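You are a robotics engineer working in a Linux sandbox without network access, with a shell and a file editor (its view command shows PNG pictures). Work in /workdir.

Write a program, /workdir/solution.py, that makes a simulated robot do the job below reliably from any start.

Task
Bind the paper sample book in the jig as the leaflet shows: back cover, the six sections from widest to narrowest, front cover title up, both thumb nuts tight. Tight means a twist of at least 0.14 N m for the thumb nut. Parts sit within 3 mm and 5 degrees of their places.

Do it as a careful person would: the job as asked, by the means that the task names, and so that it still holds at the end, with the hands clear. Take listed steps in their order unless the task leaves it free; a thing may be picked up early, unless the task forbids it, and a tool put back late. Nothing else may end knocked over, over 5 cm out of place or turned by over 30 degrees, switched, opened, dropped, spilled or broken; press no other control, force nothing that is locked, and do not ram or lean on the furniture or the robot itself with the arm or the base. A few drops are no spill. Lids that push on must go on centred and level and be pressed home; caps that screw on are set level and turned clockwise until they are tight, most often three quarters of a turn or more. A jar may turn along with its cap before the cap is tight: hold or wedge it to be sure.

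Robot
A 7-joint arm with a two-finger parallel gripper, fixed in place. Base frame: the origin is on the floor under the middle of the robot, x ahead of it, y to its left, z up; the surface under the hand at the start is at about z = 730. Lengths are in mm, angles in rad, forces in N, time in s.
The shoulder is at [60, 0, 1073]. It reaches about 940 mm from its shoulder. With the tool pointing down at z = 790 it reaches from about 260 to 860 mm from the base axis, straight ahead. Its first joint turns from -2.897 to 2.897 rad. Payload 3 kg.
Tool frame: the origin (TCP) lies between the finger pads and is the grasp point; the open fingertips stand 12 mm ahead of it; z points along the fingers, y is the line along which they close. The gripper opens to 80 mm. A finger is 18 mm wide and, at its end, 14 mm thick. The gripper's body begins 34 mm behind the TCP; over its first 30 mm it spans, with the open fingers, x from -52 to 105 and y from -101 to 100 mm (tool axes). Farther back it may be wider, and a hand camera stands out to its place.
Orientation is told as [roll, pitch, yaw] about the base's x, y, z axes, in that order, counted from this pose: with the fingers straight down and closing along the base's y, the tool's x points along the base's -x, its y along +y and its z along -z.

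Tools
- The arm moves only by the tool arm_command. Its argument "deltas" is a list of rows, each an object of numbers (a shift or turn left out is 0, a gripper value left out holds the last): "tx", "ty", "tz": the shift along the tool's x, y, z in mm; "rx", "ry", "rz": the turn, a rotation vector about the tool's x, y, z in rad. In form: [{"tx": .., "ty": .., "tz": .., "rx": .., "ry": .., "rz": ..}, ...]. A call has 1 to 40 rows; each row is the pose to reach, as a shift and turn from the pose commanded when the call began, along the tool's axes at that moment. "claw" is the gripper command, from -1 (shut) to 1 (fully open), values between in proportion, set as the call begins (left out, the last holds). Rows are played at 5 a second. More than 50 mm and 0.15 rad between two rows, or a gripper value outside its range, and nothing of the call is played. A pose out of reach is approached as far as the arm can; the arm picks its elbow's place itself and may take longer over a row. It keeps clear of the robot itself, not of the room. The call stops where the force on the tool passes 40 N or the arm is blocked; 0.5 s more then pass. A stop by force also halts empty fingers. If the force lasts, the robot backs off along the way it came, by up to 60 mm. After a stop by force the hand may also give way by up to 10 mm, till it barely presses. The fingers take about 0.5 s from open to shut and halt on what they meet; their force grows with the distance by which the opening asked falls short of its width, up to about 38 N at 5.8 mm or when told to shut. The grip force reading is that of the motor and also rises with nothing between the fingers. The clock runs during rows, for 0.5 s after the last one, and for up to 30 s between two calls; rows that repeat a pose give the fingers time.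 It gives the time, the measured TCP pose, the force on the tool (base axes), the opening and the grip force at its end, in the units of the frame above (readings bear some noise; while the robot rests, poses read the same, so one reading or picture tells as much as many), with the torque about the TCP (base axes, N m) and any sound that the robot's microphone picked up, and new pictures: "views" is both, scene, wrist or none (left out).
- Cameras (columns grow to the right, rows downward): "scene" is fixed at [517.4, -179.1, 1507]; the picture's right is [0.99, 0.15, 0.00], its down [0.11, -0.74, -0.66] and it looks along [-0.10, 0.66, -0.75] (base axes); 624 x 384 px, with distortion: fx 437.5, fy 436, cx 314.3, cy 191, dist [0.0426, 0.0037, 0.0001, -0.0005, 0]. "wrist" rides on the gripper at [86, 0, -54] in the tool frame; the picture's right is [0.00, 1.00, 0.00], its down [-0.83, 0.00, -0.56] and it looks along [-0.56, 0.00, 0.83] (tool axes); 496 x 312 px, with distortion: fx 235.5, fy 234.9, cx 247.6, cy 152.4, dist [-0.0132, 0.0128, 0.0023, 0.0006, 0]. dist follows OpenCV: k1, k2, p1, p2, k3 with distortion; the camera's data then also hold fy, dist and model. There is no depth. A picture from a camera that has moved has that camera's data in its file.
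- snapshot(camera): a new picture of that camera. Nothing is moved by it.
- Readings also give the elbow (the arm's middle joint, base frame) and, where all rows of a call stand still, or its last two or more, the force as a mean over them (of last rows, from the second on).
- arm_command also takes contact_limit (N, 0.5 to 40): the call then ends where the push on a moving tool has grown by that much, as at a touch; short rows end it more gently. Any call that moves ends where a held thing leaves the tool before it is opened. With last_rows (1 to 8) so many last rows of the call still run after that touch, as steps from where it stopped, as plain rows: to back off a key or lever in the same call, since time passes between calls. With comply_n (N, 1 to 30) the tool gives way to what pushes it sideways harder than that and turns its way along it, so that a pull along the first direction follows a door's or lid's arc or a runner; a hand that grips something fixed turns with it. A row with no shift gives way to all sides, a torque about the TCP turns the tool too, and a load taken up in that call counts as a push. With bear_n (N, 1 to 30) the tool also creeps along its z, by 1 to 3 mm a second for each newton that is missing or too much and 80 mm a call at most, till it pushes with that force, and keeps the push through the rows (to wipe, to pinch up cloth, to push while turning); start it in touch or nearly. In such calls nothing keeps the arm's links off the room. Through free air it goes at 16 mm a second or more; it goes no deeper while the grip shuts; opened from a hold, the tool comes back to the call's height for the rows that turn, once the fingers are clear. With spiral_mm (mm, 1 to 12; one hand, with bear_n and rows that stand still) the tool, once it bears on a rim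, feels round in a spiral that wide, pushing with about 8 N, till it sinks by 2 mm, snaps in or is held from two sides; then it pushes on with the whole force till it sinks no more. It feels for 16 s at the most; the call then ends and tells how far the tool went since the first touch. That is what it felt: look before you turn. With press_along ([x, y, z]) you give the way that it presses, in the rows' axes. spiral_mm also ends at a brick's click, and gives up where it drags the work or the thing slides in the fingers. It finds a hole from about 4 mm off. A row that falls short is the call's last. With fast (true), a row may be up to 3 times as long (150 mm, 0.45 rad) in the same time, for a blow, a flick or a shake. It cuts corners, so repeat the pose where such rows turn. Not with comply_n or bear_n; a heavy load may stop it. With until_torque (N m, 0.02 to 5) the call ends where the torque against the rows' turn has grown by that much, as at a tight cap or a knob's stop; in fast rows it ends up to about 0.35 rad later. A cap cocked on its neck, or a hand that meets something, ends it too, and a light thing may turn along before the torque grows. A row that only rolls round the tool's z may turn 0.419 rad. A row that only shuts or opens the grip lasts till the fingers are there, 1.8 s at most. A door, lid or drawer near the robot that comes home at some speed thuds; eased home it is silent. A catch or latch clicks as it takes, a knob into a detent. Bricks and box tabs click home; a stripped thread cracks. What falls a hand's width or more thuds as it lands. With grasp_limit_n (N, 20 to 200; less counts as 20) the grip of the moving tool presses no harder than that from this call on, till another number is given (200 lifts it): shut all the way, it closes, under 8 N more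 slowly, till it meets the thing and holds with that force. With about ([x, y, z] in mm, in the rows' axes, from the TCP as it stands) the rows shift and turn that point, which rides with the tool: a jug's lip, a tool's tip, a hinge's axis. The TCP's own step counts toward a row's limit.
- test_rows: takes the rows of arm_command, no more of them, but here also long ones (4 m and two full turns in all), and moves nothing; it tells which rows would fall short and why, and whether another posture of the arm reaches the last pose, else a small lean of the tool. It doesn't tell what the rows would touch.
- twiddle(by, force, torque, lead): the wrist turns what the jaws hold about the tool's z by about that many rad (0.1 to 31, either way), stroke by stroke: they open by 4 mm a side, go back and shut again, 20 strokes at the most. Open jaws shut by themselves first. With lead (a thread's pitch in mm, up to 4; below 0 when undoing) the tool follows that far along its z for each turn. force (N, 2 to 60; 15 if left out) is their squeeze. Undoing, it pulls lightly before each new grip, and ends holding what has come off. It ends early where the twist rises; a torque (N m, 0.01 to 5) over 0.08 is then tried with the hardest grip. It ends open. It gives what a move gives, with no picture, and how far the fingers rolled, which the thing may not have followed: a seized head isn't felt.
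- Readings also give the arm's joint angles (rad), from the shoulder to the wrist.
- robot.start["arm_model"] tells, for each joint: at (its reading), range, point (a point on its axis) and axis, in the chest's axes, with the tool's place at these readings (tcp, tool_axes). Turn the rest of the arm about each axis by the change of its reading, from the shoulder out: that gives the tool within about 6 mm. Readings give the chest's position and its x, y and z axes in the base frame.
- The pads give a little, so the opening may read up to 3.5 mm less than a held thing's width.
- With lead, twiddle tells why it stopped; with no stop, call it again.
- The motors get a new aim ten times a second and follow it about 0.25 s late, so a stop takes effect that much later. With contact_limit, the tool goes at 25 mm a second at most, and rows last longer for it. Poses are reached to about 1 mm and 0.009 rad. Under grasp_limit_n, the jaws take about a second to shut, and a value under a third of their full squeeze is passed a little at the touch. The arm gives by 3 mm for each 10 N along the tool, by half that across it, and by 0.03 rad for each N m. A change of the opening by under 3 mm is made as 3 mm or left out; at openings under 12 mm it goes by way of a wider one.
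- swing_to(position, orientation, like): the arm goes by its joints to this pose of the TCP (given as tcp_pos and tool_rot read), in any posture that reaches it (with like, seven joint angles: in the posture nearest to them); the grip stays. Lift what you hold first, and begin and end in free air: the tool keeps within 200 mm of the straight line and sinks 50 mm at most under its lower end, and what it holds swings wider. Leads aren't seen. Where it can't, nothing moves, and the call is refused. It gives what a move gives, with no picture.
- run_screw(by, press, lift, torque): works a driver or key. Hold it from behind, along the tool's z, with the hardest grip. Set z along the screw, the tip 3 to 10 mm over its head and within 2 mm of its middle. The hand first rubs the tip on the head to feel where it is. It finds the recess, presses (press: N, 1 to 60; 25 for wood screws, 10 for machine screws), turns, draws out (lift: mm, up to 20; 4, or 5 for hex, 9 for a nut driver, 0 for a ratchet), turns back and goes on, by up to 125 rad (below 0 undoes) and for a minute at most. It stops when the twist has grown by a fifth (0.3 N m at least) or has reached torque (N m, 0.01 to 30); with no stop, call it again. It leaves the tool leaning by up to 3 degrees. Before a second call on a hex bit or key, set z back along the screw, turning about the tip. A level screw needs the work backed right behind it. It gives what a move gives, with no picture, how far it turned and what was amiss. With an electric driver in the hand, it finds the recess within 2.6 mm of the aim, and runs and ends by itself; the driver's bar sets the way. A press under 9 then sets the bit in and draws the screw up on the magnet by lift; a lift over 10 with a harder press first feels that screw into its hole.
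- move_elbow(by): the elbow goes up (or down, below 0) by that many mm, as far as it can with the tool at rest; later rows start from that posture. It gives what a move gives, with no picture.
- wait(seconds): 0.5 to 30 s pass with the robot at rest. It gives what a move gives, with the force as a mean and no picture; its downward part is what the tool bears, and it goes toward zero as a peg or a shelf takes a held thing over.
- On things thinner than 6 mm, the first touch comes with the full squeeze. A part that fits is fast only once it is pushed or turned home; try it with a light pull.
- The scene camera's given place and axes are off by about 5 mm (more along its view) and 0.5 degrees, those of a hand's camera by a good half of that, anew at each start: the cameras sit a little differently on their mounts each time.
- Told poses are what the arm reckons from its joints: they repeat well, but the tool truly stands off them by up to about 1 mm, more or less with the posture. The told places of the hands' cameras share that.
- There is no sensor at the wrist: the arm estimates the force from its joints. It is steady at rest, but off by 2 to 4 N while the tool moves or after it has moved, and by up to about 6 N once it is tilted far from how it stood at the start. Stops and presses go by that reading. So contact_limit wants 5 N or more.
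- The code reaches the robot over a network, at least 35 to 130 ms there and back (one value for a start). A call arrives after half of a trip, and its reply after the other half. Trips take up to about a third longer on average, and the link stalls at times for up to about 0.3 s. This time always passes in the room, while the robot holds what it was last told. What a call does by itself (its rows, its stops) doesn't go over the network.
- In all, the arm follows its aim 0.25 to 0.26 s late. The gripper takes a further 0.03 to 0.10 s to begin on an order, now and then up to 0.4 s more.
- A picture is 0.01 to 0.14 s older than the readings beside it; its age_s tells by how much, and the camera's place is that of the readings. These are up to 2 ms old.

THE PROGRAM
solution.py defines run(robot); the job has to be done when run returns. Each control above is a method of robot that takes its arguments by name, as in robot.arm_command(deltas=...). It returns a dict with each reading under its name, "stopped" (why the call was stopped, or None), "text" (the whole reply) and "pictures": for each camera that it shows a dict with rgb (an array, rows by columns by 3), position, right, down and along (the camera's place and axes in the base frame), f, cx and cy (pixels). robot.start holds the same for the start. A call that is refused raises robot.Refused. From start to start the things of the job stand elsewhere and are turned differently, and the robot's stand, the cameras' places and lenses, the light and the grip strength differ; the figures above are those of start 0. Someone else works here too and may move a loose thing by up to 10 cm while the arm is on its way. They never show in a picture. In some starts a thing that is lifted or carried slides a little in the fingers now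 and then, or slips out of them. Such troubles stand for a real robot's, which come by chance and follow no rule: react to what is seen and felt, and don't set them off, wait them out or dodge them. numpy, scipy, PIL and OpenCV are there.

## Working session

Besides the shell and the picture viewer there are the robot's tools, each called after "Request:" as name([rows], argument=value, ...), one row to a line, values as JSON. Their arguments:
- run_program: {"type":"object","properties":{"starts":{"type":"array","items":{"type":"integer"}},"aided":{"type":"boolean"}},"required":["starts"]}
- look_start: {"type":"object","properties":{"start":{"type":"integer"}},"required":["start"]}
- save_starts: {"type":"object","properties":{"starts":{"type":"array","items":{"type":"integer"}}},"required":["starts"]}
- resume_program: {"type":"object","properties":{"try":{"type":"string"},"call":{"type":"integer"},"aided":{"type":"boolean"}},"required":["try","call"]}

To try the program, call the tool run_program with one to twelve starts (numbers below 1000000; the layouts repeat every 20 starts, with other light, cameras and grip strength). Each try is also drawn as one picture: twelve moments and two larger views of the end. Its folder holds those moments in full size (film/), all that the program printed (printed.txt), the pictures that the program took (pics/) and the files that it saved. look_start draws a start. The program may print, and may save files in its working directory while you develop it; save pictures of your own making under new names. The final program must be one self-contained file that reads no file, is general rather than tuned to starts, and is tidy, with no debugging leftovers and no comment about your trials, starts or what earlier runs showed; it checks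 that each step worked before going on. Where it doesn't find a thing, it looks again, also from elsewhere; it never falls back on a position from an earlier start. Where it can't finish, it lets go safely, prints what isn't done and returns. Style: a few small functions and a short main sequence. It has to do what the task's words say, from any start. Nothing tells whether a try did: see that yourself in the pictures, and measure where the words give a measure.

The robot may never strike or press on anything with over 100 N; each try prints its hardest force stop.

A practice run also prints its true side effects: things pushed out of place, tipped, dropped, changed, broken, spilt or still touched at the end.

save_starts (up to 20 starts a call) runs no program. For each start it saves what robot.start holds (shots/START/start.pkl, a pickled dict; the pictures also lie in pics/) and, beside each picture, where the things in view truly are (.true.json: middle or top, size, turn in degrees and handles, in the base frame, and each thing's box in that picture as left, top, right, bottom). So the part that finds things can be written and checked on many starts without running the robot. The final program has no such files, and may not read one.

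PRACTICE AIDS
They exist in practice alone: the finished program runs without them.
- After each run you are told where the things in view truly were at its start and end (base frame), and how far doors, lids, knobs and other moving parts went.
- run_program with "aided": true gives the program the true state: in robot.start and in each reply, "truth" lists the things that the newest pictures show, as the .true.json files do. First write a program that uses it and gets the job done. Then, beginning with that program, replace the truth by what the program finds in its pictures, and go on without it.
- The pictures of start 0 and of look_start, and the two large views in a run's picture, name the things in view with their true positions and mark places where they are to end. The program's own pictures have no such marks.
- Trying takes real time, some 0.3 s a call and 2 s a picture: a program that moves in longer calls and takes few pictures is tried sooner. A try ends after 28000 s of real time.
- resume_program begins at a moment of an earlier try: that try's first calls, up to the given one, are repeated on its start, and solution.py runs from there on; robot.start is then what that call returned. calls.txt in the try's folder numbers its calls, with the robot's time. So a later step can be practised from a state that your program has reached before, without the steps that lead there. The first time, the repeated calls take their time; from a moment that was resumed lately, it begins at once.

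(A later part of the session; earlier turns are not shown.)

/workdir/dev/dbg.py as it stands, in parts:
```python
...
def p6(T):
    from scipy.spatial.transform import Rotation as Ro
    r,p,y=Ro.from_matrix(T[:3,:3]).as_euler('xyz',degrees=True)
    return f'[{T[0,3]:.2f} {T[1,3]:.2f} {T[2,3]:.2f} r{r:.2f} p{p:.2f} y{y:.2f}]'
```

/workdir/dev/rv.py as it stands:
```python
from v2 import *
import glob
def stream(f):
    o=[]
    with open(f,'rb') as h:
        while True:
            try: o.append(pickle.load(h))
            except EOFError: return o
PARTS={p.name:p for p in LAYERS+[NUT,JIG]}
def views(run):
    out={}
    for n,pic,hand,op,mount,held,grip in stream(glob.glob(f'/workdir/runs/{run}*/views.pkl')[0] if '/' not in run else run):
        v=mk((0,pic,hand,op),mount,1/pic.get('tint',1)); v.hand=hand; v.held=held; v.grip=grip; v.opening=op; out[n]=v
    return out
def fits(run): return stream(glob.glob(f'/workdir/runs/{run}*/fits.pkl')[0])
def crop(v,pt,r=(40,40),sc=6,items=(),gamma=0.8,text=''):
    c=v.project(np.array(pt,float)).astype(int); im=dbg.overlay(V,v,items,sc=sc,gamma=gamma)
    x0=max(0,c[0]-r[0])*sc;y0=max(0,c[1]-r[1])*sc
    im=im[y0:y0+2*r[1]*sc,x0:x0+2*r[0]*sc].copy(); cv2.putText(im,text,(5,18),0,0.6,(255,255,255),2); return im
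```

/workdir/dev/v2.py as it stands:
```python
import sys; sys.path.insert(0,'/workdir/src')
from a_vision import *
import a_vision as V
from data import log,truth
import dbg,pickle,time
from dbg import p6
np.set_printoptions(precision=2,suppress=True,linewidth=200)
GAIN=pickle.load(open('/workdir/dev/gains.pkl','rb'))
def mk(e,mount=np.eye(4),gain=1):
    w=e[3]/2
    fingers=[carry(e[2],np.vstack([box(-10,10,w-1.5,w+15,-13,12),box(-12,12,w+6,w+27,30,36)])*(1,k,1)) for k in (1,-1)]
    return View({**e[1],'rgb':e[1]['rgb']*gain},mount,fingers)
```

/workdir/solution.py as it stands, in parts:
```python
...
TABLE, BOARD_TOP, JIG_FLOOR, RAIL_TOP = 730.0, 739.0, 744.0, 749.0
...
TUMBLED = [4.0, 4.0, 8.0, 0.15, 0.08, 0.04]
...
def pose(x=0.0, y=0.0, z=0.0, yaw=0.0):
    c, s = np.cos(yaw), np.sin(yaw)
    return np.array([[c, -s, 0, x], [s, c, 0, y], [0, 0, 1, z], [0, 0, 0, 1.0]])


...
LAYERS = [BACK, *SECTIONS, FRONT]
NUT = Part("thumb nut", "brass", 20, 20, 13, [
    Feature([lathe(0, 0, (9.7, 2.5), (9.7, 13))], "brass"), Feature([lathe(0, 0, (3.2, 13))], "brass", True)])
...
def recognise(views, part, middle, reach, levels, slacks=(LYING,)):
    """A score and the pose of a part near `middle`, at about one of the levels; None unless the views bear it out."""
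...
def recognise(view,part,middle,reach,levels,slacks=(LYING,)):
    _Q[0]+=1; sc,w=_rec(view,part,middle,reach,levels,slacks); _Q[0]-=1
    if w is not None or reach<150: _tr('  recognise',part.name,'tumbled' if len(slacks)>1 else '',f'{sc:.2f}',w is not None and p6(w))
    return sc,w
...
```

```bash
cd /workdir/dev; python3 -m pyflakes ../solution.py 2>&1 | head; cat > q3.py <<'E'
from rv import *
vs=views('012_start4')
for n in (145,):
    pair=[vs[145],vs[149]]
    for p in LAYERS:
        t=time.time(); sc,w=recognise(pair,p,pose(514,414,749),130,[749,739,730]); t1=time.time()
        sc2,w2=recognise(pair,p,pose(514,414,749),130,TABLE+np.arange(5,70,12),(TUMBLED,TUMBLED))
        print(p.name,round(sc,2),w is not None and p6(w),round(sc2,2),w2 is not None and p6(w2),round(t1-t,1),round(time.time()-t1,1))
pair=[vs[474],vs[478]]
sc,w=recognise(pair,NUT,pose(414,454,749),130,[739,730]); print(sc,p6(w))
sc,w=recognise(pair,NUT,pose(414,454,749),130,TABLE+np.arange(5,70,12),(TUMBLED,TUMBLED)); print(sc,p6(w))
E
python3 q3.py; for s in 20 21 22 23; do echo; done
```

```text
python3.13: No module named pyflakes
back cover 0.6 False 0.6 False 0.4 0.7
blue section 0.99 [514.66 414.77 749.86 r-0.12 p0.04 y-49.81] 0.99 [514.65 414.76 749.97 r-0.63 p0.03 y-49.79] 0.6 1.0
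green section 0.6 False 0.6 False 0.3 0.6
yellow section 0.6 False 0.6 False 0.3 0.6
orange section 0.6 False 0.6 False 0.8 2.4
pink section 0.96 [576.03 466.73 749.55 r-0.01 p0.05 y-49.77] 0.96 [576.01 466.71 749.61 r-0.32 p0.10 y-49.72] 0.6 1.0
red section 0.6 False 0.6 False 0.3 0.6
front cover 0.96 [456.40 365.33 750.22 r0.03 p-0.02 y-49.81] 0.97 [456.40 365.33 750.25 r0.16 p-0.04 y-49.81] 0.6 1.2
0.97182531580755 [411.68 453.34 739.62 r0.01 p-0.00 y-0.02]
0.9813067629253163 [411.63 453.30 740.16 r1.76 p-0.28 y-0.08]
```

Request:
run_program(starts=[20,25,26,28,30,33,35,37], aided=true)

```text
start 20: the program ran to its end; ended at 625 s after 443 calls; force stops 1, the hardest at 40 N; side effects: none; picture: runs/013_start20/film.png
truly, at the start (base frame, mm): binding jig middle [402.0, 504.0, 739.0], turned 128.0 degrees; back cover middle [134.0, 593.0, 775.0], turned -45.0 degrees; blue paper section middle [597.0, 322.0, 752.0], turned -39.0 degrees; green paper section middle [300.0, 759.0, 752.0], turned -45.0 degrees; yellow paper section middle [194.0, 653.0, 752.0], turned -45.0 degrees; orange paper section middle [505.0, 209.0, 752.0], turned -39.0 degrees; pink paper section middle [648.0, 384.0, 752.0], turned -39.0 degrees; red paper section middle [246.0, 706.0, 752.0], turned -45.0 degrees; front cover middle [549.0, 263.0, 751.0], turned -39.0 degrees; thumb nut middle [270.0, 593.0, 745.0], turned -45.0 degrees; thumb nut middle [489.0, 341.0, 745.0], turned -39.0 degrees; left paper board middle [230.0, 661.0, 739.0], turned -45.0 degrees
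truly, at the end (base frame, mm): binding jig middle [402.0, 504.0, 739.0], turned 128.0 degrees; back cover middle [403.0, 504.0, 770.0], turned -52.0 degrees; blue paper section middle [403.0, 505.0, 751.0], turned -52.0 degrees; green paper section middle [405.0, 507.0, 757.0], turned -52.0 degrees; yellow paper section middle [406.0, 508.0, 763.0], turned -52.0 degrees; orange paper section middle [408.0, 509.0, 769.0], turned -52.0 degrees; pink paper section middle [409.0, 510.0, 775.0], turned -52.0 degrees; red paper section middle [411.0, 511.0, 781.0], turned -52.0 degrees; front cover middle [413.0, 512.0, 786.0], turned -52.0 degrees; thumb nut middle [443.0, 485.0, 799.0], turned -46.0 degrees; thumb nut middle [394.0, 548.0, 799.0], turned 60.0 degrees; left paper board middle [230.0, 661.0, 739.0], turned -45.0 degrees; sample book leaflet middle [532.0, 739.0, 863.0], turned -47.0 degrees; right paper board middle [560.0, 309.0, 739.0], turned -39.0 degrees
Setback: the posts can't be seen where it should be
The book is bound.

start 25: the simulator could not run this start; take another

start 26: the program ran to its end; ended at 488 s after 371 calls; force stops 1, the hardest at 40 N; side effects: none; picture: runs/013_start26/film.png
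truly, at the start (base frame, mm): binding jig middle [570.0, 105.0, 739.0], turned 36.0 degrees; back cover middle [453.0, 392.0, 775.0], turned -92.0 degrees; blue paper section middle [599.0, -156.0, 752.0], turned -103.0 degrees; green paper section middle [687.0, 382.0, 752.0], turned -92.0 degrees; yellow paper section middle [538.0, 388.0, 752.0], turned -92.0 degrees; orange paper section middle [457.0, -124.0, 752.0], turned -103.0 degrees; pink paper section middle [677.0, -174.0, 752.0], turned -103.0 degrees; red paper section middle [612.0, 385.0, 752.0], turned -92.0 degrees; front cover middle [525.0, -139.0, 751.0], turned -103.0 degrees; thumb nut middle [544.0, 292.0, 745.0], turned -92.0 degrees; thumb nut middle [567.0, -50.0, 745.0], turned -103.0 degrees; left paper board middle [568.0, 367.0, 739.0], turned -92.0 degrees; right paper board middle [570.0, -129.0, 739.0], turned -103.0 degrees; sample book leaflet middle [863.0, 139.0, 863.0], turned -89.0 degrees
truly, at the end (base frame, mm): binding jig middle [570.0, 105.0, 739.0], turned 36.0 degrees; back cover middle [570.0, 105.0, 770.0], turned -144.0 degrees; blue paper section middle [571.0, 104.0, 751.0], turned -144.0 degrees; green paper section middle [572.0, 103.0, 757.0], turned -144.0 degrees; yellow paper section middle [574.0, 101.0, 763.0], turned -144.0 degrees; orange paper section middle [574.0, 100.0, 769.0], turned -144.0 degrees; pink paper section middle [576.0, 98.0, 775.0], turned -144.0 degrees; red paper section middle [576.0, 96.0, 781.0], turned -144.0 degrees; front cover middle [578.0, 94.0, 786.0], turned -144.0 degrees; thumb nut middle [550.0, 65.0, 799.0], turned -77.0 degrees; thumb nut middle [615.0, 112.0, 799.0], turned -45.0 degrees; left paper board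 middle [568.0, 367.0, 739.0], turned -92.0 degrees; sample book leaflet middle [863.0, 139.0, 863.0], turned -89.0 degrees; right paper board middle [570.0, -129.0, 739.0], turned -103.0 degrees
The book is bound.

start 28: the program ran to its end; ended at 719 s after 493 calls; force stops 1, the hardest at 40 N; side effects: none; picture: runs/013_start28/film.png
truly, at the start (base frame, mm): binding jig middle [424.0, 467.0, 739.0], turned -45.0 degrees; back cover middle [176.0, 563.0, 775.0], turned -41.0 degrees; blue paper section middle [652.0, 286.0, 752.0], turned -31.0 degrees; green paper section middle [331.0, 740.0, 752.0], turned -41.0 degrees; yellow paper section middle [232.0, 627.0, 752.0], turned -41.0 degrees; orange paper section middle [576.0, 162.0, 752.0], turned -31.0 degrees; pink paper section middle [693.0, 355.0, 752.0], turned -31.0 degrees; red paper section middle [281.0, 682.0, 752.0], turned -41.0 degrees; front cover middle [612.0, 221.0, 751.0], turned -31.0 degrees; thumb nut middle [311.0, 572.0, 745.0], turned -41.0 degrees; thumb nut middle [542.0, 290.0, 745.0], turned -31.0 degrees; right paper board middle [617.0, 268.0, 739.0], turned -31.0 degrees
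truly, at the end (base frame, mm): binding jig middle [452.0, 543.0, 739.0], turned -42.0 degrees; back cover middle [453.0, 543.0, 770.0], turned -42.0 degrees; blue paper section middle [453.0, 543.0, 751.0], turned -42.0 degrees; green paper section middle [454.0, 545.0, 757.0], turned -43.0 degrees; yellow paper section middle [455.0, 546.0, 763.0], turned -43.0 degrees; orange paper section middle [457.0, 548.0, 769.0], turned -43.0 degrees; pink paper section middle [458.0, 550.0, 775.0], turned -43.0 degrees; red paper section middle [460.0, 551.0, 781.0], turned -43.0 degrees; front cover middle [461.0, 552.0, 786.0], turned -42.0 degrees; thumb nut middle [437.0, 584.0, 799.0], turned 43.0 degrees; thumb nut middle [496.0, 530.0, 800.0], turned 96.0 degrees; sample book leaflet middle [608.0, 681.0, 863.0], turned -46.0 degrees; left paper board middle [267.0, 637.0, 739.0], turned -41.0 degrees; right paper board middle [617.0, 268.0, 739.0], turned -31.0 degrees
Setback: the views of the jig don't agree
Setback: the front cover slipped out of the fingers
The book is bound.

start 30: the program ran to its end; ended at 566 s after 405 calls; force stops 0; side effects: none; picture: runs/013_start30/film.png
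truly, at the start (base frame, mm): binding jig middle [574.0, -402.0, 739.0], turned 121.0 degrees; back cover middle [641.0, -157.0, 775.0], turned -136.0 degrees; blue paper section middle [386.0, -623.0, 752.0], turned -144.0 degrees; green paper section middle [804.0, -326.0, 752.0], turned -136.0 degrees; yellow paper section middle [700.0, -218.0, 752.0], turned -136.0 degrees; orange paper section middle [301.0, -504.0, 752.0], turned -144.0 degrees; pink paper section middle [433.0, -688.0, 752.0], turned -144.0 degrees; red paper section middle [751.0, -271.0, 752.0], turned -136.0 degrees; front cover middle [342.0, -561.0, 751.0], turned -144.0 degrees; thumb nut middle [639.0, -292.0, 745.0], turned -136.0 degrees; thumb nut middle [433.0, -523.0, 745.0], turned -144.0 degrees; right paper board middle [383.0, -583.0, 739.0], turned -144.0 degrees
truly, at the end (base frame, mm): binding jig middle [574.0, -402.0, 739.0], turned 121.0 degrees; back cover middle [573.0, -402.0, 770.0], turned 121.0 degrees; blue paper section middle [572.0, -403.0, 751.0], turned 121.0 degrees; green paper section middle [571.0, -404.0, 757.0], turned 121.0 degrees; yellow paper section middle [569.0, -404.0, 763.0], turned 121.0 degrees; orange paper section middle [568.0, -406.0, 769.0], turned 121.0 degrees; pink paper section middle [565.0, -407.0, 775.0], turned 121.0 degrees; red paper section middle [563.0, -408.0, 781.0], turned 121.0 degrees; front cover middle [561.0, -409.0, 786.0], turned 121.0 degrees; thumb nut middle [576.0, -447.0, 799.0], turned -155.0 degrees; thumb nut middle [535.0, -378.0, 799.0], turned -137.0 degrees; left paper board middle [707.0, -254.0, 739.0], turned -136.0 degrees; sample book leaflet middle [739.0, -625.0, 863.0], turned -135.0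 degrees; right paper board middle [383.0, -583.0, 739.0], turned -144.0 degrees
The book is bound.

start 33: the program ran to its end; ended at 198 s after 141 calls; force stops 1, the hardest at 40 N; side effects: none; picture: runs/013_start33/film.png
truly, at the start (base frame, mm): binding jig middle [374.0, 544.0, 739.0], turned 38.0 degrees; back cover middle [74.0, 647.0, 775.0], turned -55.0 degrees; blue paper section middle [579.0, 361.0, 752.0], turned -38.0 degrees; green paper section middle [267.0, 782.0, 752.0], turned -55.0 degrees; yellow paper section middle [144.0, 696.0, 752.0], turned -55.0 degrees; orange paper section middle [490.0, 246.0, 752.0], turned -38.0 degrees; pink paper section middle [628.0, 425.0, 752.0], turned -38.0 degrees; red paper section middle [204.0, 739.0, 752.0], turned -55.0 degrees; front cover middle [533.0, 301.0, 751.0], turned -38.0 degrees; thumb nut middle [208.0, 624.0, 745.0], turned -55.0 degrees; thumb nut middle [470.0, 378.0, 745.0], turned -38.0 degrees; left paper board middle [181.0, 697.0, 739.0], turned -55.0 degrees
truly, at the end (base frame, mm): binding jig middle [374.0, 543.0, 739.0], turned 40.0 degrees; back cover middle [374.0, 543.0, 770.0], turned 40.0 degrees; blue paper section middle [373.0, 544.0, 751.0], turned 40.0 degrees; green paper section middle [267.0, 782.0, 752.0], turned -55.0 degrees; yellow paper section middle [144.0, 696.0, 752.0], turned -55.0 degrees; orange paper section middle [490.0, 246.0, 752.0], turned -38.0 degrees; pink paper section middle [628.0, 425.0, 752.0], turned -38.0 degrees; red paper section middle [204.0, 739.0, 752.0], turned -55.0 degrees; front cover middle [533.0, 301.0, 751.0], turned -38.0 degrees; thumb nut middle [208.0, 624.0, 745.0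], turned -55.0 degrees; thumb nut middle [470.0, 378.0, 745.0], turned -38.0 degrees; left paper board middle [181.0, 697.0, 739.0], turned -55.0 degrees; sample book leaflet middle [518.0, 774.0, 863.0], turned -45.0 degrees
Setback: the back cover slipped out of the fingers
Stopped: row 1 steps farther than a row can; nothing moved. Not done: green section, yellow section, orange section, pink section, red section, front cover, thumb nut, thumb nut.

start 35: the simulator could not run this start; take another

start 37: the program ran to its end; ended at 497 s after 366 calls; force stops 0; side effects: none; picture: runs/013_start37/film.png
truly, at the start (base frame, mm): binding jig middle [367.0, 439.0, 739.0], turned -168.0 degrees; back cover middle [131.0, 518.0, 775.0], turned -44.0 degrees; blue paper section middle [583.0, 272.0, 752.0], turned -63.0 degrees; green paper section middle [295.0, 686.0, 752.0], turned -44.0 degrees; yellow paper section middle [190.0, 579.0, 752.0], turned -44.0 degrees; orange paper section middle [453.0, 206.0, 752.0], turned -63.0 degrees; pink paper section middle [654.0, 309.0, 752.0], turned -63.0 degrees; red paper section middle [242.0, 632.0, 752.0], turned -44.0 degrees; front cover middle [515.0, 238.0, 751.0], turned -63.0 degrees; thumb nut middle [266.0, 520.0, 745.0], turned -44.0 degrees; thumb nut middle [491.0, 333.0, 745.0], turned -63.0 degrees; right paper board middle [543.0, 275.0, 739.0], turned -63.0 degrees
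truly, at the end (base frame, mm): binding jig middle [367.0, 439.0, 739.0], turned -168.0 degrees; back cover middle [368.0, 439.0, 770.0], turned 12.0 degrees; blue paper section middle [368.0, 440.0, 751.0], turned 13.0 degrees; green paper section middle [367.0, 441.0, 757.0], turned 12.0 degrees; yellow paper section middle [367.0, 444.0, 763.0], turned 12.0 degrees; orange paper section middle [366.0, 446.0, 769.0], turned 13.0 degrees; red paper section middle [235.0, 625.0, 752.0], turned -44.0 degrees; front cover middle [515.0, 238.0, 751.0], turned -63.0 degrees; thumb nut middle [266.0, 520.0, 745.0], turned -44.0 degrees; thumb nut middle [491.0, 333.0, 745.0], turned -63.0 degrees; left paper board middle [226.0, 587.0, 739.0], turned -44.0 degrees; sample book leaflet middle [590.0, 633.0, 863.0], turned -45.0 degrees; right paper board middle [543.0, 275.0, 739.0], turned -63.0 degrees
Setback: a place is out of reach
Setback: a place is out of reach
Setback: a place is out of reach
Setback: a place is out of reach
Setback: a place is out of reach
Setback: a place is out of reach
Setback: a place is out of reach
Setback: a place is out of reach
Stopped: the pink section isn't in its place. Not done: pink section, red section, front cover, thumb nut, thumb nut.
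```

```bash
cd /workdir/runs; for s in 20 26 28 30 33 37; do echo "=== $s"; head -1 013_start$s/trace.txt; tail -1 013_start$s/trace.txt | cut -c1-100; grep -n -E "INJECT|!!|STOP.*(passed|40|blocked|left|leave)|feel_in|sink.*False|holds.*False|calibrate \[" 013_start$s/trace.txt | cut -c1-260; done
```

```text
=== 20
[0 0s 0.0m] /workdir/runs/013_start20
[442 623s 41.9m]   fit thumb nut [443.52 484.75 792.70 r0.00 p-0.00 y-52.04] d [-0.61  0.    2.7   0
11:[34 42s 1.7m]   -> calibrate [0.08 -3.17 5.95 r-0.00 p-0.13 y0.04]
30:[51 68s 3.0m] INJECT 1.6 2.1
37:[56 73s 3.3m] STOP arm_command stopped in row 1: the force on the tool passed its limit at 40 N (the readings are from after the stop); the c [401.8, 505.7, 756.8] [-1.4, -0.1, -1.1] 66.4
62:[80 102s 4.7m] INJECT 1.15 2.0
128:[160 216s 10.2m] INJECT 1.15 6.1
130:[165 222s 10.5m] STOP arm_command stopped in row 10: the force on the tool changed by as much as was asked; the commanded pose now lies on the r [407.0, 505.9, 805.8] [-2.0, 1.0, 0.0] 51.4
131:[166 224s 10.6m] STOP arm_command stopped in row 5: the force on the tool changed by as much as was asked; the commanded pose now lies on the ro [407.0, 505.9, 805.8] [-1.6, 0.6, 0.2] 51.4
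135:[167 224s 10.7m] feel_in
136:[168 228s 11.0m] STOP arm_command stopped in row 2: it sank and bears again, or is held from two sides; the commanded pose is now the measured o [406.7, 506.7, 794.6] [-1.0, 0.5, 0.1] 51.4
139:[168 228s 11.0m]   -> feel_in [406.70 506.70 794.60 r-0.17 p-1.09 y128.00]
142:[169 228s 11.0m] feel_in
143:[170 234s 11.5m] STOP arm_command stopped in row 2: it sank and bears again, or is held from two sides; the commanded pose is now the measured o [405.5, 506.2, 766.5] [-0.2, 1.5, -0.5] 51.4
146:[170 234s 11.5m]   -> feel_in [405.50 506.20 766.50 r0.52 p-0.29 y128.51]
175:[200 262s 12.9m] INJECT 2.4 4.7
177:[202 266s 13.1m] STOP arm_command stopped in row 9: the force on the tool changed by as much as was asked; the commanded pose now lies on the ro [407.0, 505.5, 805.7] [0.1, -0.1, 0.0] 47.3
178:[203 267s 13.3m] STOP arm_command stopped in row 5: the force on the tool changed by as much as was asked; the commanded pose now lies on the ro [407.1, 505.6, 805.7] [0.3, 0.3, -0.1] 47.3
182:[204 267s 13.3m] feel_in
183:[205 274s 14.1m] STOP arm_command stopped in row 2: it sank and bears again, or is held from two sides; the commanded pose is now the measured o [407.9, 507.5, 796.5] [-1.7, 1.0, -0.5] 47.3
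186:[205 274s 14.1m]   -> feel_in [407.90 507.50 796.50 r-0.92 p-0.11 y128.51]
189:[206 274s 14.2m] feel_in
190:[207 281s 14.9m] STOP arm_command stopped in row 2: it sank and bears again, or is held from two sides; the commanded pose is now the measured o [406.8, 509.2, 772.7] [-1.9, -0.7, 1.4] 47.3
193:[207 281s 14.9m]   -> feel_in [406.80 509.20 772.70 r0.11 p0.11 y128.00]
218:[233 311s 16.3m] INJECT 1.15 1.7
223:[237 317s 16.9m] feel_in
224:[238 321s 17.4m] STOP arm_command stopped in row 2: it sank and bears again, or is held from two sides; the commanded pose is now the measured o [409.3, 509.1, 779.2] [-1.9, -0.4, -0.6] 43.3
227:[238 321s 17.4m]   -> feel_in [409.30 509.10 779.20 r0.40 p3.61 y127.08]
230:[239 321s 17.4m] feel_in
231:[240 327s 18.3m] STOP arm_command stopped in row 2: it sank and bears again, or is held from two sides; the commanded pose is now the measured o [407.5, 507.1, 779.2] [-0.5, -0.1, 1.0] 43.3
234:[240 327s 18.3m]   -> feel_in [407.50 507.10 779.20 r0.00 p3.21 y127.77]
238:[241 327s 18.3m] feel_in
239:[242 338s 20.2m] STOP arm_command stopped in row 2: it sank and bears again, or is held from two sides; the commanded pose is now the measured o [408.9, 509.4, 779.2] [-0.7, -1.8, 1.2] 43.3
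242:[242 338s 20.2m]   -> feel_in [408.90 509.40 779.20 r0.40 p3.21 y128.11]
267:[268 368s 21.7m] INJECT 2.0 5.1
274:[272 373s 22.2m] feel_in
278:[273 379s 23.0m]   -> feel_in [410.50 508.30 784.70 r0.00 p0.80 y127.83]
303:[298 406s 24.4m] INJECT 1.15 2.5
330:[327 442s 26.3m] INJECT 1.15 3.9
356:[358 477s 28.5m] INJECT 1.5 5.9
384:[397 536s 32.9m] INJECT 3.0 6.1
388:[400 543s 33.7m] feel_in
392:[401 555s 35.9m]   -> feel_in [454.40 477.60 802.40 r0.00 p-0.52 y128.97]
406:[403 557s 36.3m]   !! in align the posts can't be seen where it should be
=== 26
[0 0s 0.0m] /workdir/runs/013_start26
[370 487s 29.9m]   fit thumb nut [549.83 65.69 792.04 r-0.00 p0.00 y-144.44] d [-0.02  0.43  2.04 -0
11:[34 40s 1.7m]   -> calibrate [2.07 -2.65 -6.07 r-0.50 p-0.10 y0.12]
33:[53 64s 3.0m] feel_in
34:[54 66s 3.1m] STOP arm_command stopped in row 2: the force on the tool passed its limit at 40 N (the readings are from after the stop); the c [570.0, 104.8, 756.6] [-2.0, -1.3, 4.3] 57.5
37:[54 66s 3.1m]   -> feel_in [570.00 104.80 756.60 r-0.11 p-0.11 y35.70]
=== 28
[0 0s 0.0m] /workdir/runs/013_start28
[492 718s 46.7m]   fit thumb nut [496.07 530.50 792.73 r-0.00 p0.00 y-42.29] d [ 0.98  0.43  2.73 -0
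11:[29 31s 1.3m]   !! in calibrate the views of the jig don't agree
21:[64 78s 3.2m]   -> calibrate [0.96 0.88 2.14 r-0.19 p-0.21 y-0.29]
46:[93 116s 5.1m] INJECT 1.6 4.3
51:[99 121s 5.4m] feel_in
54:[100 138s 6.7m]   -> feel_in [452.70 543.50 757.50 r-0.11 p0.40 y138.60]
56:[101 138s 6.7m] feel_in
57:[102 150s 7.6m] STOP arm_command stopped in row 2: the force on the tool passed its limit at 40 N (the readings are from after the stop); the c [451.0, 543.6, 756.4] [0.7, -0.4, 1.5] 57.4
60:[102 150s 7.6m]   -> feel_in [451.00 543.60 756.40 r0.00 p-0.17 y137.28]
89:[130 184s 9.2m] INJECT 1.15 0.3
154:[210 294s 14.6m] INJECT 1.15 0.6
184:[245 336s 16.8m] INJECT 2.4 4.9
191:[249 342s 17.2m] feel_in
195:[250 349s 17.9m]   -> feel_in [454.80 546.60 773.00 r0.57 p1.09 y137.80]
220:[276 381s 19.4m] INJECT 1.15 1.9
227:[280 386s 19.9m] feel_in
231:[281 389s 20.3m]   -> feel_in [456.70 549.70 796.60 r-0.40 p-0.40 y137.57]
235:[282 389s 20.3m] feel_in
239:[283 394s 20.9m]   -> feel_in [457.40 547.40 778.30 r0.17 p-0.69 y137.91]
275:[327 458s 23.8m] INJECT 2.0 3.9
282:[331 463s 24.3m] feel_in
286:[332 469s 25.1m]   -> feel_in [457.10 548.80 784.60 r-0.11 p-0.69 y137.91]
314:[361 500s 26.6m] INJECT 1.15 2.9
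321:[365 505s 27.1m] feel_in
325:[366 510s 28.1m]   -> feel_in [458.90 549.70 790.40 r-0.29 p-0.11 y138.08]
342:[388 539s 29.5m] STOP arm_command stopped in row 6: the held thing left the tool; the commanded pose is now the measured one [536.6, 387.0, 835.1] [0.6, -0.7, 0.3] 8.0
343:[388 539s 29.5m]   !! in lay the front cover slipped out of the fingers
349:[394 544s 29.7m]   -> holds front cover False seat [-0.44 -0.10 0.00 r0.00 p0.00 y-0.05]
366:[412 571s 31.0m] INJECT 1.15 2.8
374:[417 580s 32.3m] feel_in
378:[418 590s 34.5m]   -> feel_in [460.70 552.80 796.40 r0.17 p0.29 y137.11]
404:[446 620s 36.1m] INJECT 1.5 3.9
433:[481 680s 41.0m] INJECT 3.0 2.4
437:[484 686s 41.9m] feel_in
441:[485 694s 43.5m]   -> feel_in [497.10 532.40 807.80 r0.52 p0.17 y137.91]
=== 30
[0 0s 0.0m] /workdir/runs/013_start30
[404 564s 33.1m]   fit thumb nut [535.17 -377.85 792.11 r-0.00 p0.00 y121.23] d [ 0.35  0.23  2.11 -
11:[34 44s 1.9m]   -> calibrate [1.56 -0.80 -4.35 r0.04 p-0.22 y-0.04]
218:[270 372s 18.7m] STOP arm_command stopped in row 21: the force on the tool changed by as much as was asked; the commanded pose now lies on the r [565.6, -407.3, 796.0] [1.4, -0.2, -0.6] 39.4
222:[272 373s 18.8m] feel_in
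223:[273 376s 19.3m] STOP arm_command stopped in row 2: it sank and bears again, or is held from two sides; the commanded pose is now the measured o [566.4, -407.1, 784.2] [0.9, -0.7, 0.6] 39.4
226:[273 376s 19.3m]   -> feel_in [566.40 -407.10 784.20 r0.46 p-2.01 y-58.33]
=== 33
[0 0s 0.0m] /workdir/runs/013_start33
[140 198s 9.2m] EXTRA arm_command {'out of reach, approached as far as the arm can': 'row 1 (row 1: 
11:[34 42s 1.7m]   -> calibrate [2.35 -0.58 -1.41 r0.07 p-0.15 y0.17]
21:[46 61s 2.5m] STOP arm_command stopped in row 4: the held thing left the tool; the commanded pose is now the measured one [74.0, 646.6, 835.3] [-0.8, 0.9, 0.2] 37.6
22:[46 61s 2.5m]   !! in lay the back cover slipped out of the fingers
28:[52 68s 2.8m]   -> holds back cover False seat [0.00 0.00 0.00 r0.00 p0.00 y0.00]
50:[74 97s 4.2m] feel_in
51:[75 111s 5.1m] STOP arm_command stopped in row 2: the force on the tool passed its limit at 40 N (the readings are from after the stop); the c [373.8, 543.0, 756.5] [0.4, -1.0, -0.4] 57.1
54:[75 111s 5.1m]   -> feel_in [373.80 543.00 756.50 r0.11 p-0.57 y-139.52]
=== 37
[0 0s 0.0m] /workdir/runs/013_start37
[365 495s 22.3m] let_go
11:[34 40s 1.7m]   -> calibrate [-2.29 1.16 4.75 r-0.36 p-0.09 y0.04]
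201:[238 312s 15.1m]   !! in draw a place is out of reach
202:[238 312s 15.1m]   !! in take a place is out of reach
203:[238 312s 15.1m]   !! in lay a place is out of reach
209:[246 319s 15.4m]   -> holds pink section False seat [0.70 -0.13 0.00 r0.00 p0.00 y0.10]
219:[255 337s 16.1m]   !! in draw a place is out of reach
220:[255 337s 16.1m]   !! in take a place is out of reach
221:[255 337s 16.1m]   !! in lay a place is out of reach
227:[263 344s 16.4m]   -> holds pink section False seat [0.70 -0.13 0.00 r0.00 p0.00 y0.10]
237:[272 362s 17.1m]   !! in draw a place is out of reach
238:[272 362s 17.1m]   !! in take a place is out of reach
239:[272 362s 17.1m]   !! in lay a place is out of reach
245:[280 369s 17.4m]   -> holds pink section False seat [0.70 -0.13 0.00 r0.00 p0.00 y0.10]
255:[289 386s 18.1m]   !! in draw a place is out of reach
256:[289 386s 18.1m]   !! in take a place is out of reach
257:[289 386s 18.1m]   !! in lay a place is out of reach
263:[297 394s 18.4m]   -> holds pink section False seat [0.70 -0.13 0.00 r0.00 p0.00 y0.10]
273:[306 412s 19.0m]   !! in draw a place is out of reach
274:[306 412s 19.0m]   !! in take a place is out of reach
275:[306 412s 19.0m]   !! in lay a place is out of reach
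281:[314 419s 19.3m]   -> holds pink section False seat [0.70 -0.13 0.00 r0.00 p0.00 y0.10]
291:[323 438s 20.0m]   !! in draw a place is out of reach
292:[323 438s 20.0m]   !! in take a place is out of reach
293:[323 438s 20.0m]   !! in lay a place is out of reach
299:[331 446s 20.3m]   -> holds pink section False seat [0.70 -0.13 0.00 r0.00 p0.00 y0.10]
309:[340 463s 21.0m]   !! in draw a place is out of reach
310:[340 463s 21.0m]   !! in take a place is out of reach
311:[340 463s 21.0m]   !! in lay a place is out of reach
317:[348 470s 21.3m]   -> holds pink section False seat [0.70 -0.13 0.00 r0.00 p0.00 y0.10]
327:[357 488s 22.0m]   !! in draw a place is out of reach
328:[357 488s 22.0m]   !! in take a place is out of reach
329:[357 488s 22.0m]   !! in lay a place is out of reach
335:[365 495s 22.3m]   -> holds pink section False seat [0.70 -0.13 0.00 r0.00 p0.00 y0.10]
```

```bash
cd /workdir/runs; echo == 33; sed -n '12,200p' 013_start33/trace.txt | cut -c1-420; echo == 37; sed -n '190,204p' 013_start37/trace.txt | cut -c1-520
```

```text
== 33
[34 42s 1.7m] lay back cover
[34 42s 1.7m] take back cover
[34 42s 1.7m] find back cover
[38 48s 2.0m]   recognise back cover  0.87 [74.31 647.20 748.77 r-0.03 p0.00 y-54.98]
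[38 48s 2.0m]   recognise yellow section  0.94 [143.90 696.42 748.79 r0.02 p-0.04 y-54.99]
[38 48s 2.0m]   recognise red section  0.98 [204.44 738.62 749.18 r-0.02 p0.01 y-55.19]
[42 55s 2.3m]   fit back cover [74.22 647.02 748.65 r0.03 p0.01 y-54.88] d [ 0.09 -0.17 -0.12  0.06  0.01  0.1 ] [0.87 0.82]
[44 59s 2.4m]   -> lower 14 2 left 0.1 z 759.4
[45 60s 2.5m]   -> close_on back cover 57.1 [-0.64 0.00 -10.85 r0.15 p-0.10 y179.93]
[46 61s 2.5m] STOP arm_command stopped in row 4: the held thing left the tool; the commanded pose is now the measured one [74.0, 646.6, 835.3] [-0.8, 0.9, 0.2] 37.6
[46 61s 2.5m]   !! in lay the back cover slipped out of the fingers
[46 61s 2.5m] let_go
[47 62s 2.6m] holds back cover
[50 67s 2.7m]     TRUE back cover (78.0, 648.0, 775.0) -55.0 0
[52 68s 2.8m]   fit jig [374.02 544.30 743.52 r0.00 p0.02 y37.68] d [ 0.31  0.01 -0.48  0.    0.02 -0.06] [0.88]
[52 68s 2.8m]   fit back cover [374.98 543.86 744.00 r-0.09 p0.28 y37.68] d [ 0.48 -0.93 -0.   -0.09  0.28 -0.  ] [0.36 0.01]
[52 68s 2.8m]   -> holds back cover False seat [0.00 0.00 0.00 r0.00 p0.00 y0.00]
[52 68s 2.8m] lay back cover
[52 68s 2.8m] take back cover
[52 68s 2.8m] find back cover
[56 74s 3.0m]   recognise back cover  0.86 [77.42 648.55 748.65 r-0.04 p0.01 y-54.92]
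[56 74s 3.1m]   recognise yellow section  0.93 [143.67 696.18 748.57 r0.00 p0.01 y-54.99]
[56 74s 3.1m]   recognise red section  0.99 [204.11 738.53 748.95 r-0.02 p0.02 y-55.17]
[60 80s 3.3m]   fit back cover [77.50 648.62 748.42 r-0.02 p-0.02 y-54.89] d [-0.02  0.1  -0.23  0.02 -0.03  0.03] [0.88 0.75]
[62 84s 3.4m]   -> lower 14 2 left 0.3 z 759.3
[63 85s 3.5m]   -> close_on back cover 57.1 [-0.24 0.00 -10.78 r-0.02 p0.49 y-179.97]
[66 91s 3.9m] align jig
[67 91s 3.9m]     TRUE back cover (374.0, 544.0, 789.0) 38.0 0
[67 91s 3.9m]   fit back cover [373.24 544.17 761.91 r-0.04 p-0.20 y37.55] d [ 0.26  0.35 -0.51 -0.19 -0.18 -0.1 ] [0.89 0.63]
[67 91s 3.9m]   fit jig [373.75 543.98 744.11 r0.00 p-0.02 y37.79] d [-0.41 -0.08  0.11  0.   -0.02  0.1 ] [0.91]
[72 95s 4.1m]     TRUE back cover (375.0, 544.0, 778.0) 38.0 1
[72 95s 4.1m]   fit back cover [374.06 544.49 751.09 r0.36 p0.36 y38.09] d [0.18 0.01 0.29 0.06 0.11 0.08] [0.9  0.68]
[72 95s 4.1m]   fit jig [373.96 544.17 744.15 r0.01 p-0.01 y37.77] d [ 0.28  0.01  0.15  0.01 -0.01 -0.01] [0.95]
[72 95s 4.1m]   -> align jig grip [-0.68 -0.36 -11.01 r-0.15 p0.42 y-180.00]
[72 95s 4.1m] sink 744.0
[73 97s 4.2m]   -> lower 5.8 left 1.5 z 757.8
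[74 97s 4.2m]     TRUE back cover (374.0, 544.0, 774.0) 38.0 1
[74 97s 4.2m]   fit back cover [373.95 544.55 746.86 r0.09 p-0.53 y38.03] d [-0.23 -0.28  0.06 -0.04 -0.44 -0.05] [0.89 0.66]
[74 97s 4.2m] feel_in
[75 111s 5.1m] STOP arm_command stopped in row 2: the force on the tool passed its limit at 40 N (the readings are from after the stop); the c [373.8, 543.0, 756.5] [0.4, -1.0, -0.4] 57.1
[75 111s 5.1m] EXTRA arm_command {'the tool went since the first touch': [-0.4, -1.1, 0.0]}
[75 111s 5.1m] TEXT tcp_pos: [373.8, 543.0, 756.5] | tool_rot: [0.002, -0.01, -2.435] | force: [0.4, -1.0, -0.4] | gripper_width: 57.1 | grip_force: 22.8 | the tool went since the first touch: [-0.4, -1.1, 0.0] | stops so far: 1, the hardest at 40 N | stopped in row 2: the force on the tool passed its limit at 40 N (the readings are from after the stop); the commanded pose is now the measured one
[75 111s 5.1m]   -> feel_in [373.80 543.00 756.50 r0.11 p-0.57 y-139.52]
[76 111s 5.2m]     TRUE binding jig (374.0, 543.0, 739.0) 40.0 0
[76 111s 5.2m]     TRUE back cover (374.0, 543.0, 772.0) 40.0 0
[76 111s 5.2m]   fit back cover [373.47 543.11 745.37 r-0.13 p0.08 y39.89] d [-0.52  0.24 -0.19  0.18 -0.48 -0.55] [0.83 0.8 ]
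[76 111s 5.2m]   -> sink 744.0 True
[77 112s 5.2m] holds back cover
[81 116s 5.4m]     TRUE back cover (374.0, 543.0, 770.0) 40.0 0
[83 117s 5.4m]   fit jig [373.37 543.64 743.91 r0.00 p-0.02 y39.83] d [-0.79 -0.05 -0.09  0.   -0.02  2.06] [0.94]
[83 117s 5.4m]   fit back cover [373.26 543.62 743.16 r-0.06 p0.01 y39.90] d [-0.09  0.06 -0.84 -0.06  0.01  0.08] [0.89 0.7 ]
[83 117s 5.4m]   fit back cover [373.45 543.81 743.63 r-0.00 p-0.00 y39.92] d [ 0.17  0.08 -0.37 -0.   -0.    0.09] [0.85 0.72]
[83 117s 5.4m]   -> holds back cover True seat [0.17 0.08 0.00 r0.00 p0.00 y0.09]
[83 117s 5.4m] lay blue section
[83 117s 5.4m] take blue section
[83 117s 5.4m] find blue section
[87 125s 5.8m]   recognise blue section  0.97 [578.79 361.93 748.84 r-0.03 p0.05 y-37.94]
[87 125s 5.8m]   recognise orange section  1.00 [489.14 246.81 748.44 r0.04 p0.11 y-37.92]
[87 125s 5.8m]   recognise pink section  0.99 [628.10 424.97 748.85 r-0.02 p-0.01 y-38.05]
[87 125s 5.8m]   recognise front cover  0.98 [532.10 301.96 748.80 r-0.01 p0.12 y-37.93]
[91 133s 6.1m]   fit blue section [579.45 361.74 748.55 r-0.06 p0.07 y-38.00] d [ 0.64  0.26 -0.29 -0.03  0.02 -0.06] [0.81 1.  ]
[93 137s 6.2m]   -> lower 14 2 left 0.4 z 758.7
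[94 138s 6.3m]   -> close_on blue section 55.3 [0.22 0.00 -10.15 r-0.18 p0.30 y-179.98]
[97 143s 6.6m] align jig
[98 143s 6.6m]     TRUE blue paper section (373.0, 544.0, 815.0) 40.0 0
[98 143s 6.6m]   fit blue section [372.95 544.49 811.63 r0.27 p-0.00 y40.15] d [-0.05  0.54 -0.12  0.21 -0.13  0.05] [1. 1.]
[98 143s 6.6m]   fit jig [373.63 543.35 743.99 r0.00 p0.00 y40.08] d [ 0.02 -0.39 -0.01  0.    0.    0.25] [1.]
[101 145s 6.7m]     TRUE blue paper section (374.0, 543.0, 804.0) 40.0 1
[101 145s 6.7m]   fit blue section [373.41 543.78 800.24 r-0.39 p-0.15 y40.16] d [-0.17 -0.15  0.22  0.09 -0.04  0.01] [1. 1.]
[101 145s 6.7m]   fit jig [373.59 543.50 744.02 r-0.00 p-0.00 y39.93] d [ 0.07  0.13  0.02 -0.   -0.   -0.15] [1.]
[106 149s 7.0m]   fit blue section [372.41 544.07 800.65 r0.08 p-0.26 y39.74] d [-0.04 -0.24 -0.19 -0.04  0.12 -0.02] [0.99 0.98]
[106 149s 7.0m]   fit jig [373.58 543.40 743.99 r0.00 p0.00 y40.04] d [-0.08 -0.07 -0.01  0.    0.    0.11] [1.]
[108 150s 7.0m]   fit blue section [372.84 544.60 799.98 r-0.38 p0.07 y39.75] d [ 0.23  0.37 -0.07 -0.07 -0.07  0.01] [0.99 0.98]
[108 150s 7.0m]   fit jig [373.60 543.34 743.99 r0.00 p0.00 y40.03] d [-0.02 -0.06 -0.01  0.    0.   -0.01] [1.]
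[111 152s 7.1m]   fit blue section [373.51 543.73 799.83 r-0.20 p0.34 y40.14] d [ 0.14 -0.33  0.15  0.01  0.04 -0.01] [0.99 1.  ]
[111 152s 7.1m]   fit jig [373.66 543.19 744.00 r0.00 p0.00 y40.08] d [-0.05 -0.15 -0.    0.    0.    0.04] [1.]
[112 152s 7.2m]   -> align jig grip [0.11 -0.19 -10.17 r0.03 p0.22 y-179.94]
[112 152s 7.2m] sink 748.0
[113 157s 7.4m]   -> lower 16 left 0.7 z 794.6
[114 157s 7.5m]     TRUE blue paper section (373.0, 544.0, 788.0) 40.0 0
[114 157s 7.5m]   fit blue section [372.77 544.42 784.10 r0.21 p-0.07 y40.13] d [-0.16  0.01 -0.34  0.01 -0.12 -0.01] [1.   0.65]
[115 160s 7.6m]   -> lower 31.6 3 left -0.1 z 762.9
[116 162s 7.7m]   -> lower 2.6 0.5 left 0.0 z 760.3
[116 162s 7.7m]   -> sink 748.0 True
[117 163s 7.8m] holds blue section
[121 167s 7.9m]     TRUE blue paper section (373.0, 544.0, 751.0) 40.0 0
[123 168s 8.0m]   fit jig [373.82 543.92 744.03 r0.01 p-0.02 y39.81] d [ 0.58  0.46  0.03  0.01 -0.02 -0.26] [0.94]
[123 168s 8.0m]   fit blue section [372.98 544.71 747.67 r0.39 p-0.11 y40.16] d [-0.13  0.14 -0.33  0.39 -0.11  0.35] [0.92 0.77]
[123 168s 8.0m]   -> holds blue section True seat [0.17 0.08 0.00 r0.00 p0.00 y0.09]
[123 168s 8.0m] lay green section
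[123 168s 8.0m] take green section
[123 168s 8.0m] find green section
[127 175s 8.3m]   recognise green section  0.88 [266.51 782.75 748.69 r-0.01 p0.06 y-54.83]
[127 175s 8.3m]   recognise yellow section  0.93 [143.57 696.27 748.45 r0.02 p0.12 y-54.83]
[127 175s 8.3m]   recognise red section  0.96 [204.22 738.96 748.55 r-0.02 p0.05 y-54.85]
[127 175s 8.3m] find red section
[131 180s 8.5m]   recognise red section  0.89 [204.39 738.98 748.24 r-0.02 p0.07 y-54.81]
[131 180s 8.5m]   recognise green section  0.93 [266.76 782.81 748.36 r-0.03 p0.05 y-54.88]
[131 180s 8.5m]   recognise yellow section  0.94 [143.66 696.35 748.21 r-0.04 p0.09 y-54.90]
[131 180s 8.5m] find yellow section
[135 184s 8.7m]   recognise yellow section  0.91 [143.65 696.57 748.25 r0.00 p0.10 y-54.85]
[135 184s 8.7m]   recognise green section  0.99 [266.47 782.51 748.80 r-0.06 p0.04 y-54.98]
[135 184s 8.7m]   recognise red section  0.93 [204.18 738.88 748.63 r-0.03 p-0.01 y-54.86]
[135 184s 8.7m] draw yellow section 25
[138 196s 9.1m] EXTRA arm_command {'out of reach, approached as far as the arm can': 'row 8 (row 8: joint 7 at its end (1 is at the shoulder); short by 1.0 mm and 0.14 rad)'}
[138 196s 9.1m] let_go
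[140 198s 9.2m] EXTRA arm_command {'out of reach, approached as far as the arm can': 'row 1 (row 1: joint 7 at its end (1 is at the shoulder); short by 25.0 mm and 0.0 rad)'}
== 37
[229 294s 14.4m]   fit orange section [365.47 445.69 765.85 r0.59 p-0.21 y12.51] d [ 0.54 -0.24 -0.15  0.59 -0.21  0.16] [0.79 0.74]
[229 294s 14.4m]   -> holds orange section True seat [0.70 -0.13 0.00 r0.00 p0.00 y0.10]
[229 294s 14.4m] lay pink section
[229 294s 14.4m] take pink section
[229 294s 14.4m] find pink section
[233 300s 14.6m]   recognise pink section  0.92 [653.70 308.76 748.46 r-0.02 p0.01 y-62.92]
[233 300s 14.7m] draw pink section 13
[235 309s 15.0m] EXTRA arm_command {'out of reach, approached as far as the arm can': 'row 27 (row 27: joint 2, 7 at its end (1 is at the shoulder); short by 3.0 mm and 0.122 rad)'}
[236 310s 15.0m] EXTRA arm_command {'out of reach, approached as far as the arm can': 'row 1 (row 1: joint 2, 7 at its end (1 is at the shoulder); short by 2.0 mm and 0.105 rad)'}
[237 311s 15.1m] EXTRA arm_command {'out of reach, approached as far as the arm can': 'row 1 (row 1: joint 2, 7 at its end (1 is at the shoulder); short by 2.0 mm and 0.105 rad)'}
[238 312s 15.1m] EXTRA arm_command {'out of reach, approached as far as the arm can': 'row 1 (row 1: joint 2, 7 at its end (1 is at the shoulder); short by 2.0 mm and 0.105 rad)'}
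[238 312s 15.1m]   !! in draw a place is out of reach
[238 312s 15.1m]   !! in take a place is out of reach
[238 312s 15.1m]   !! in lay a place is out of reach
[238 312s 15.1m] let_go
```

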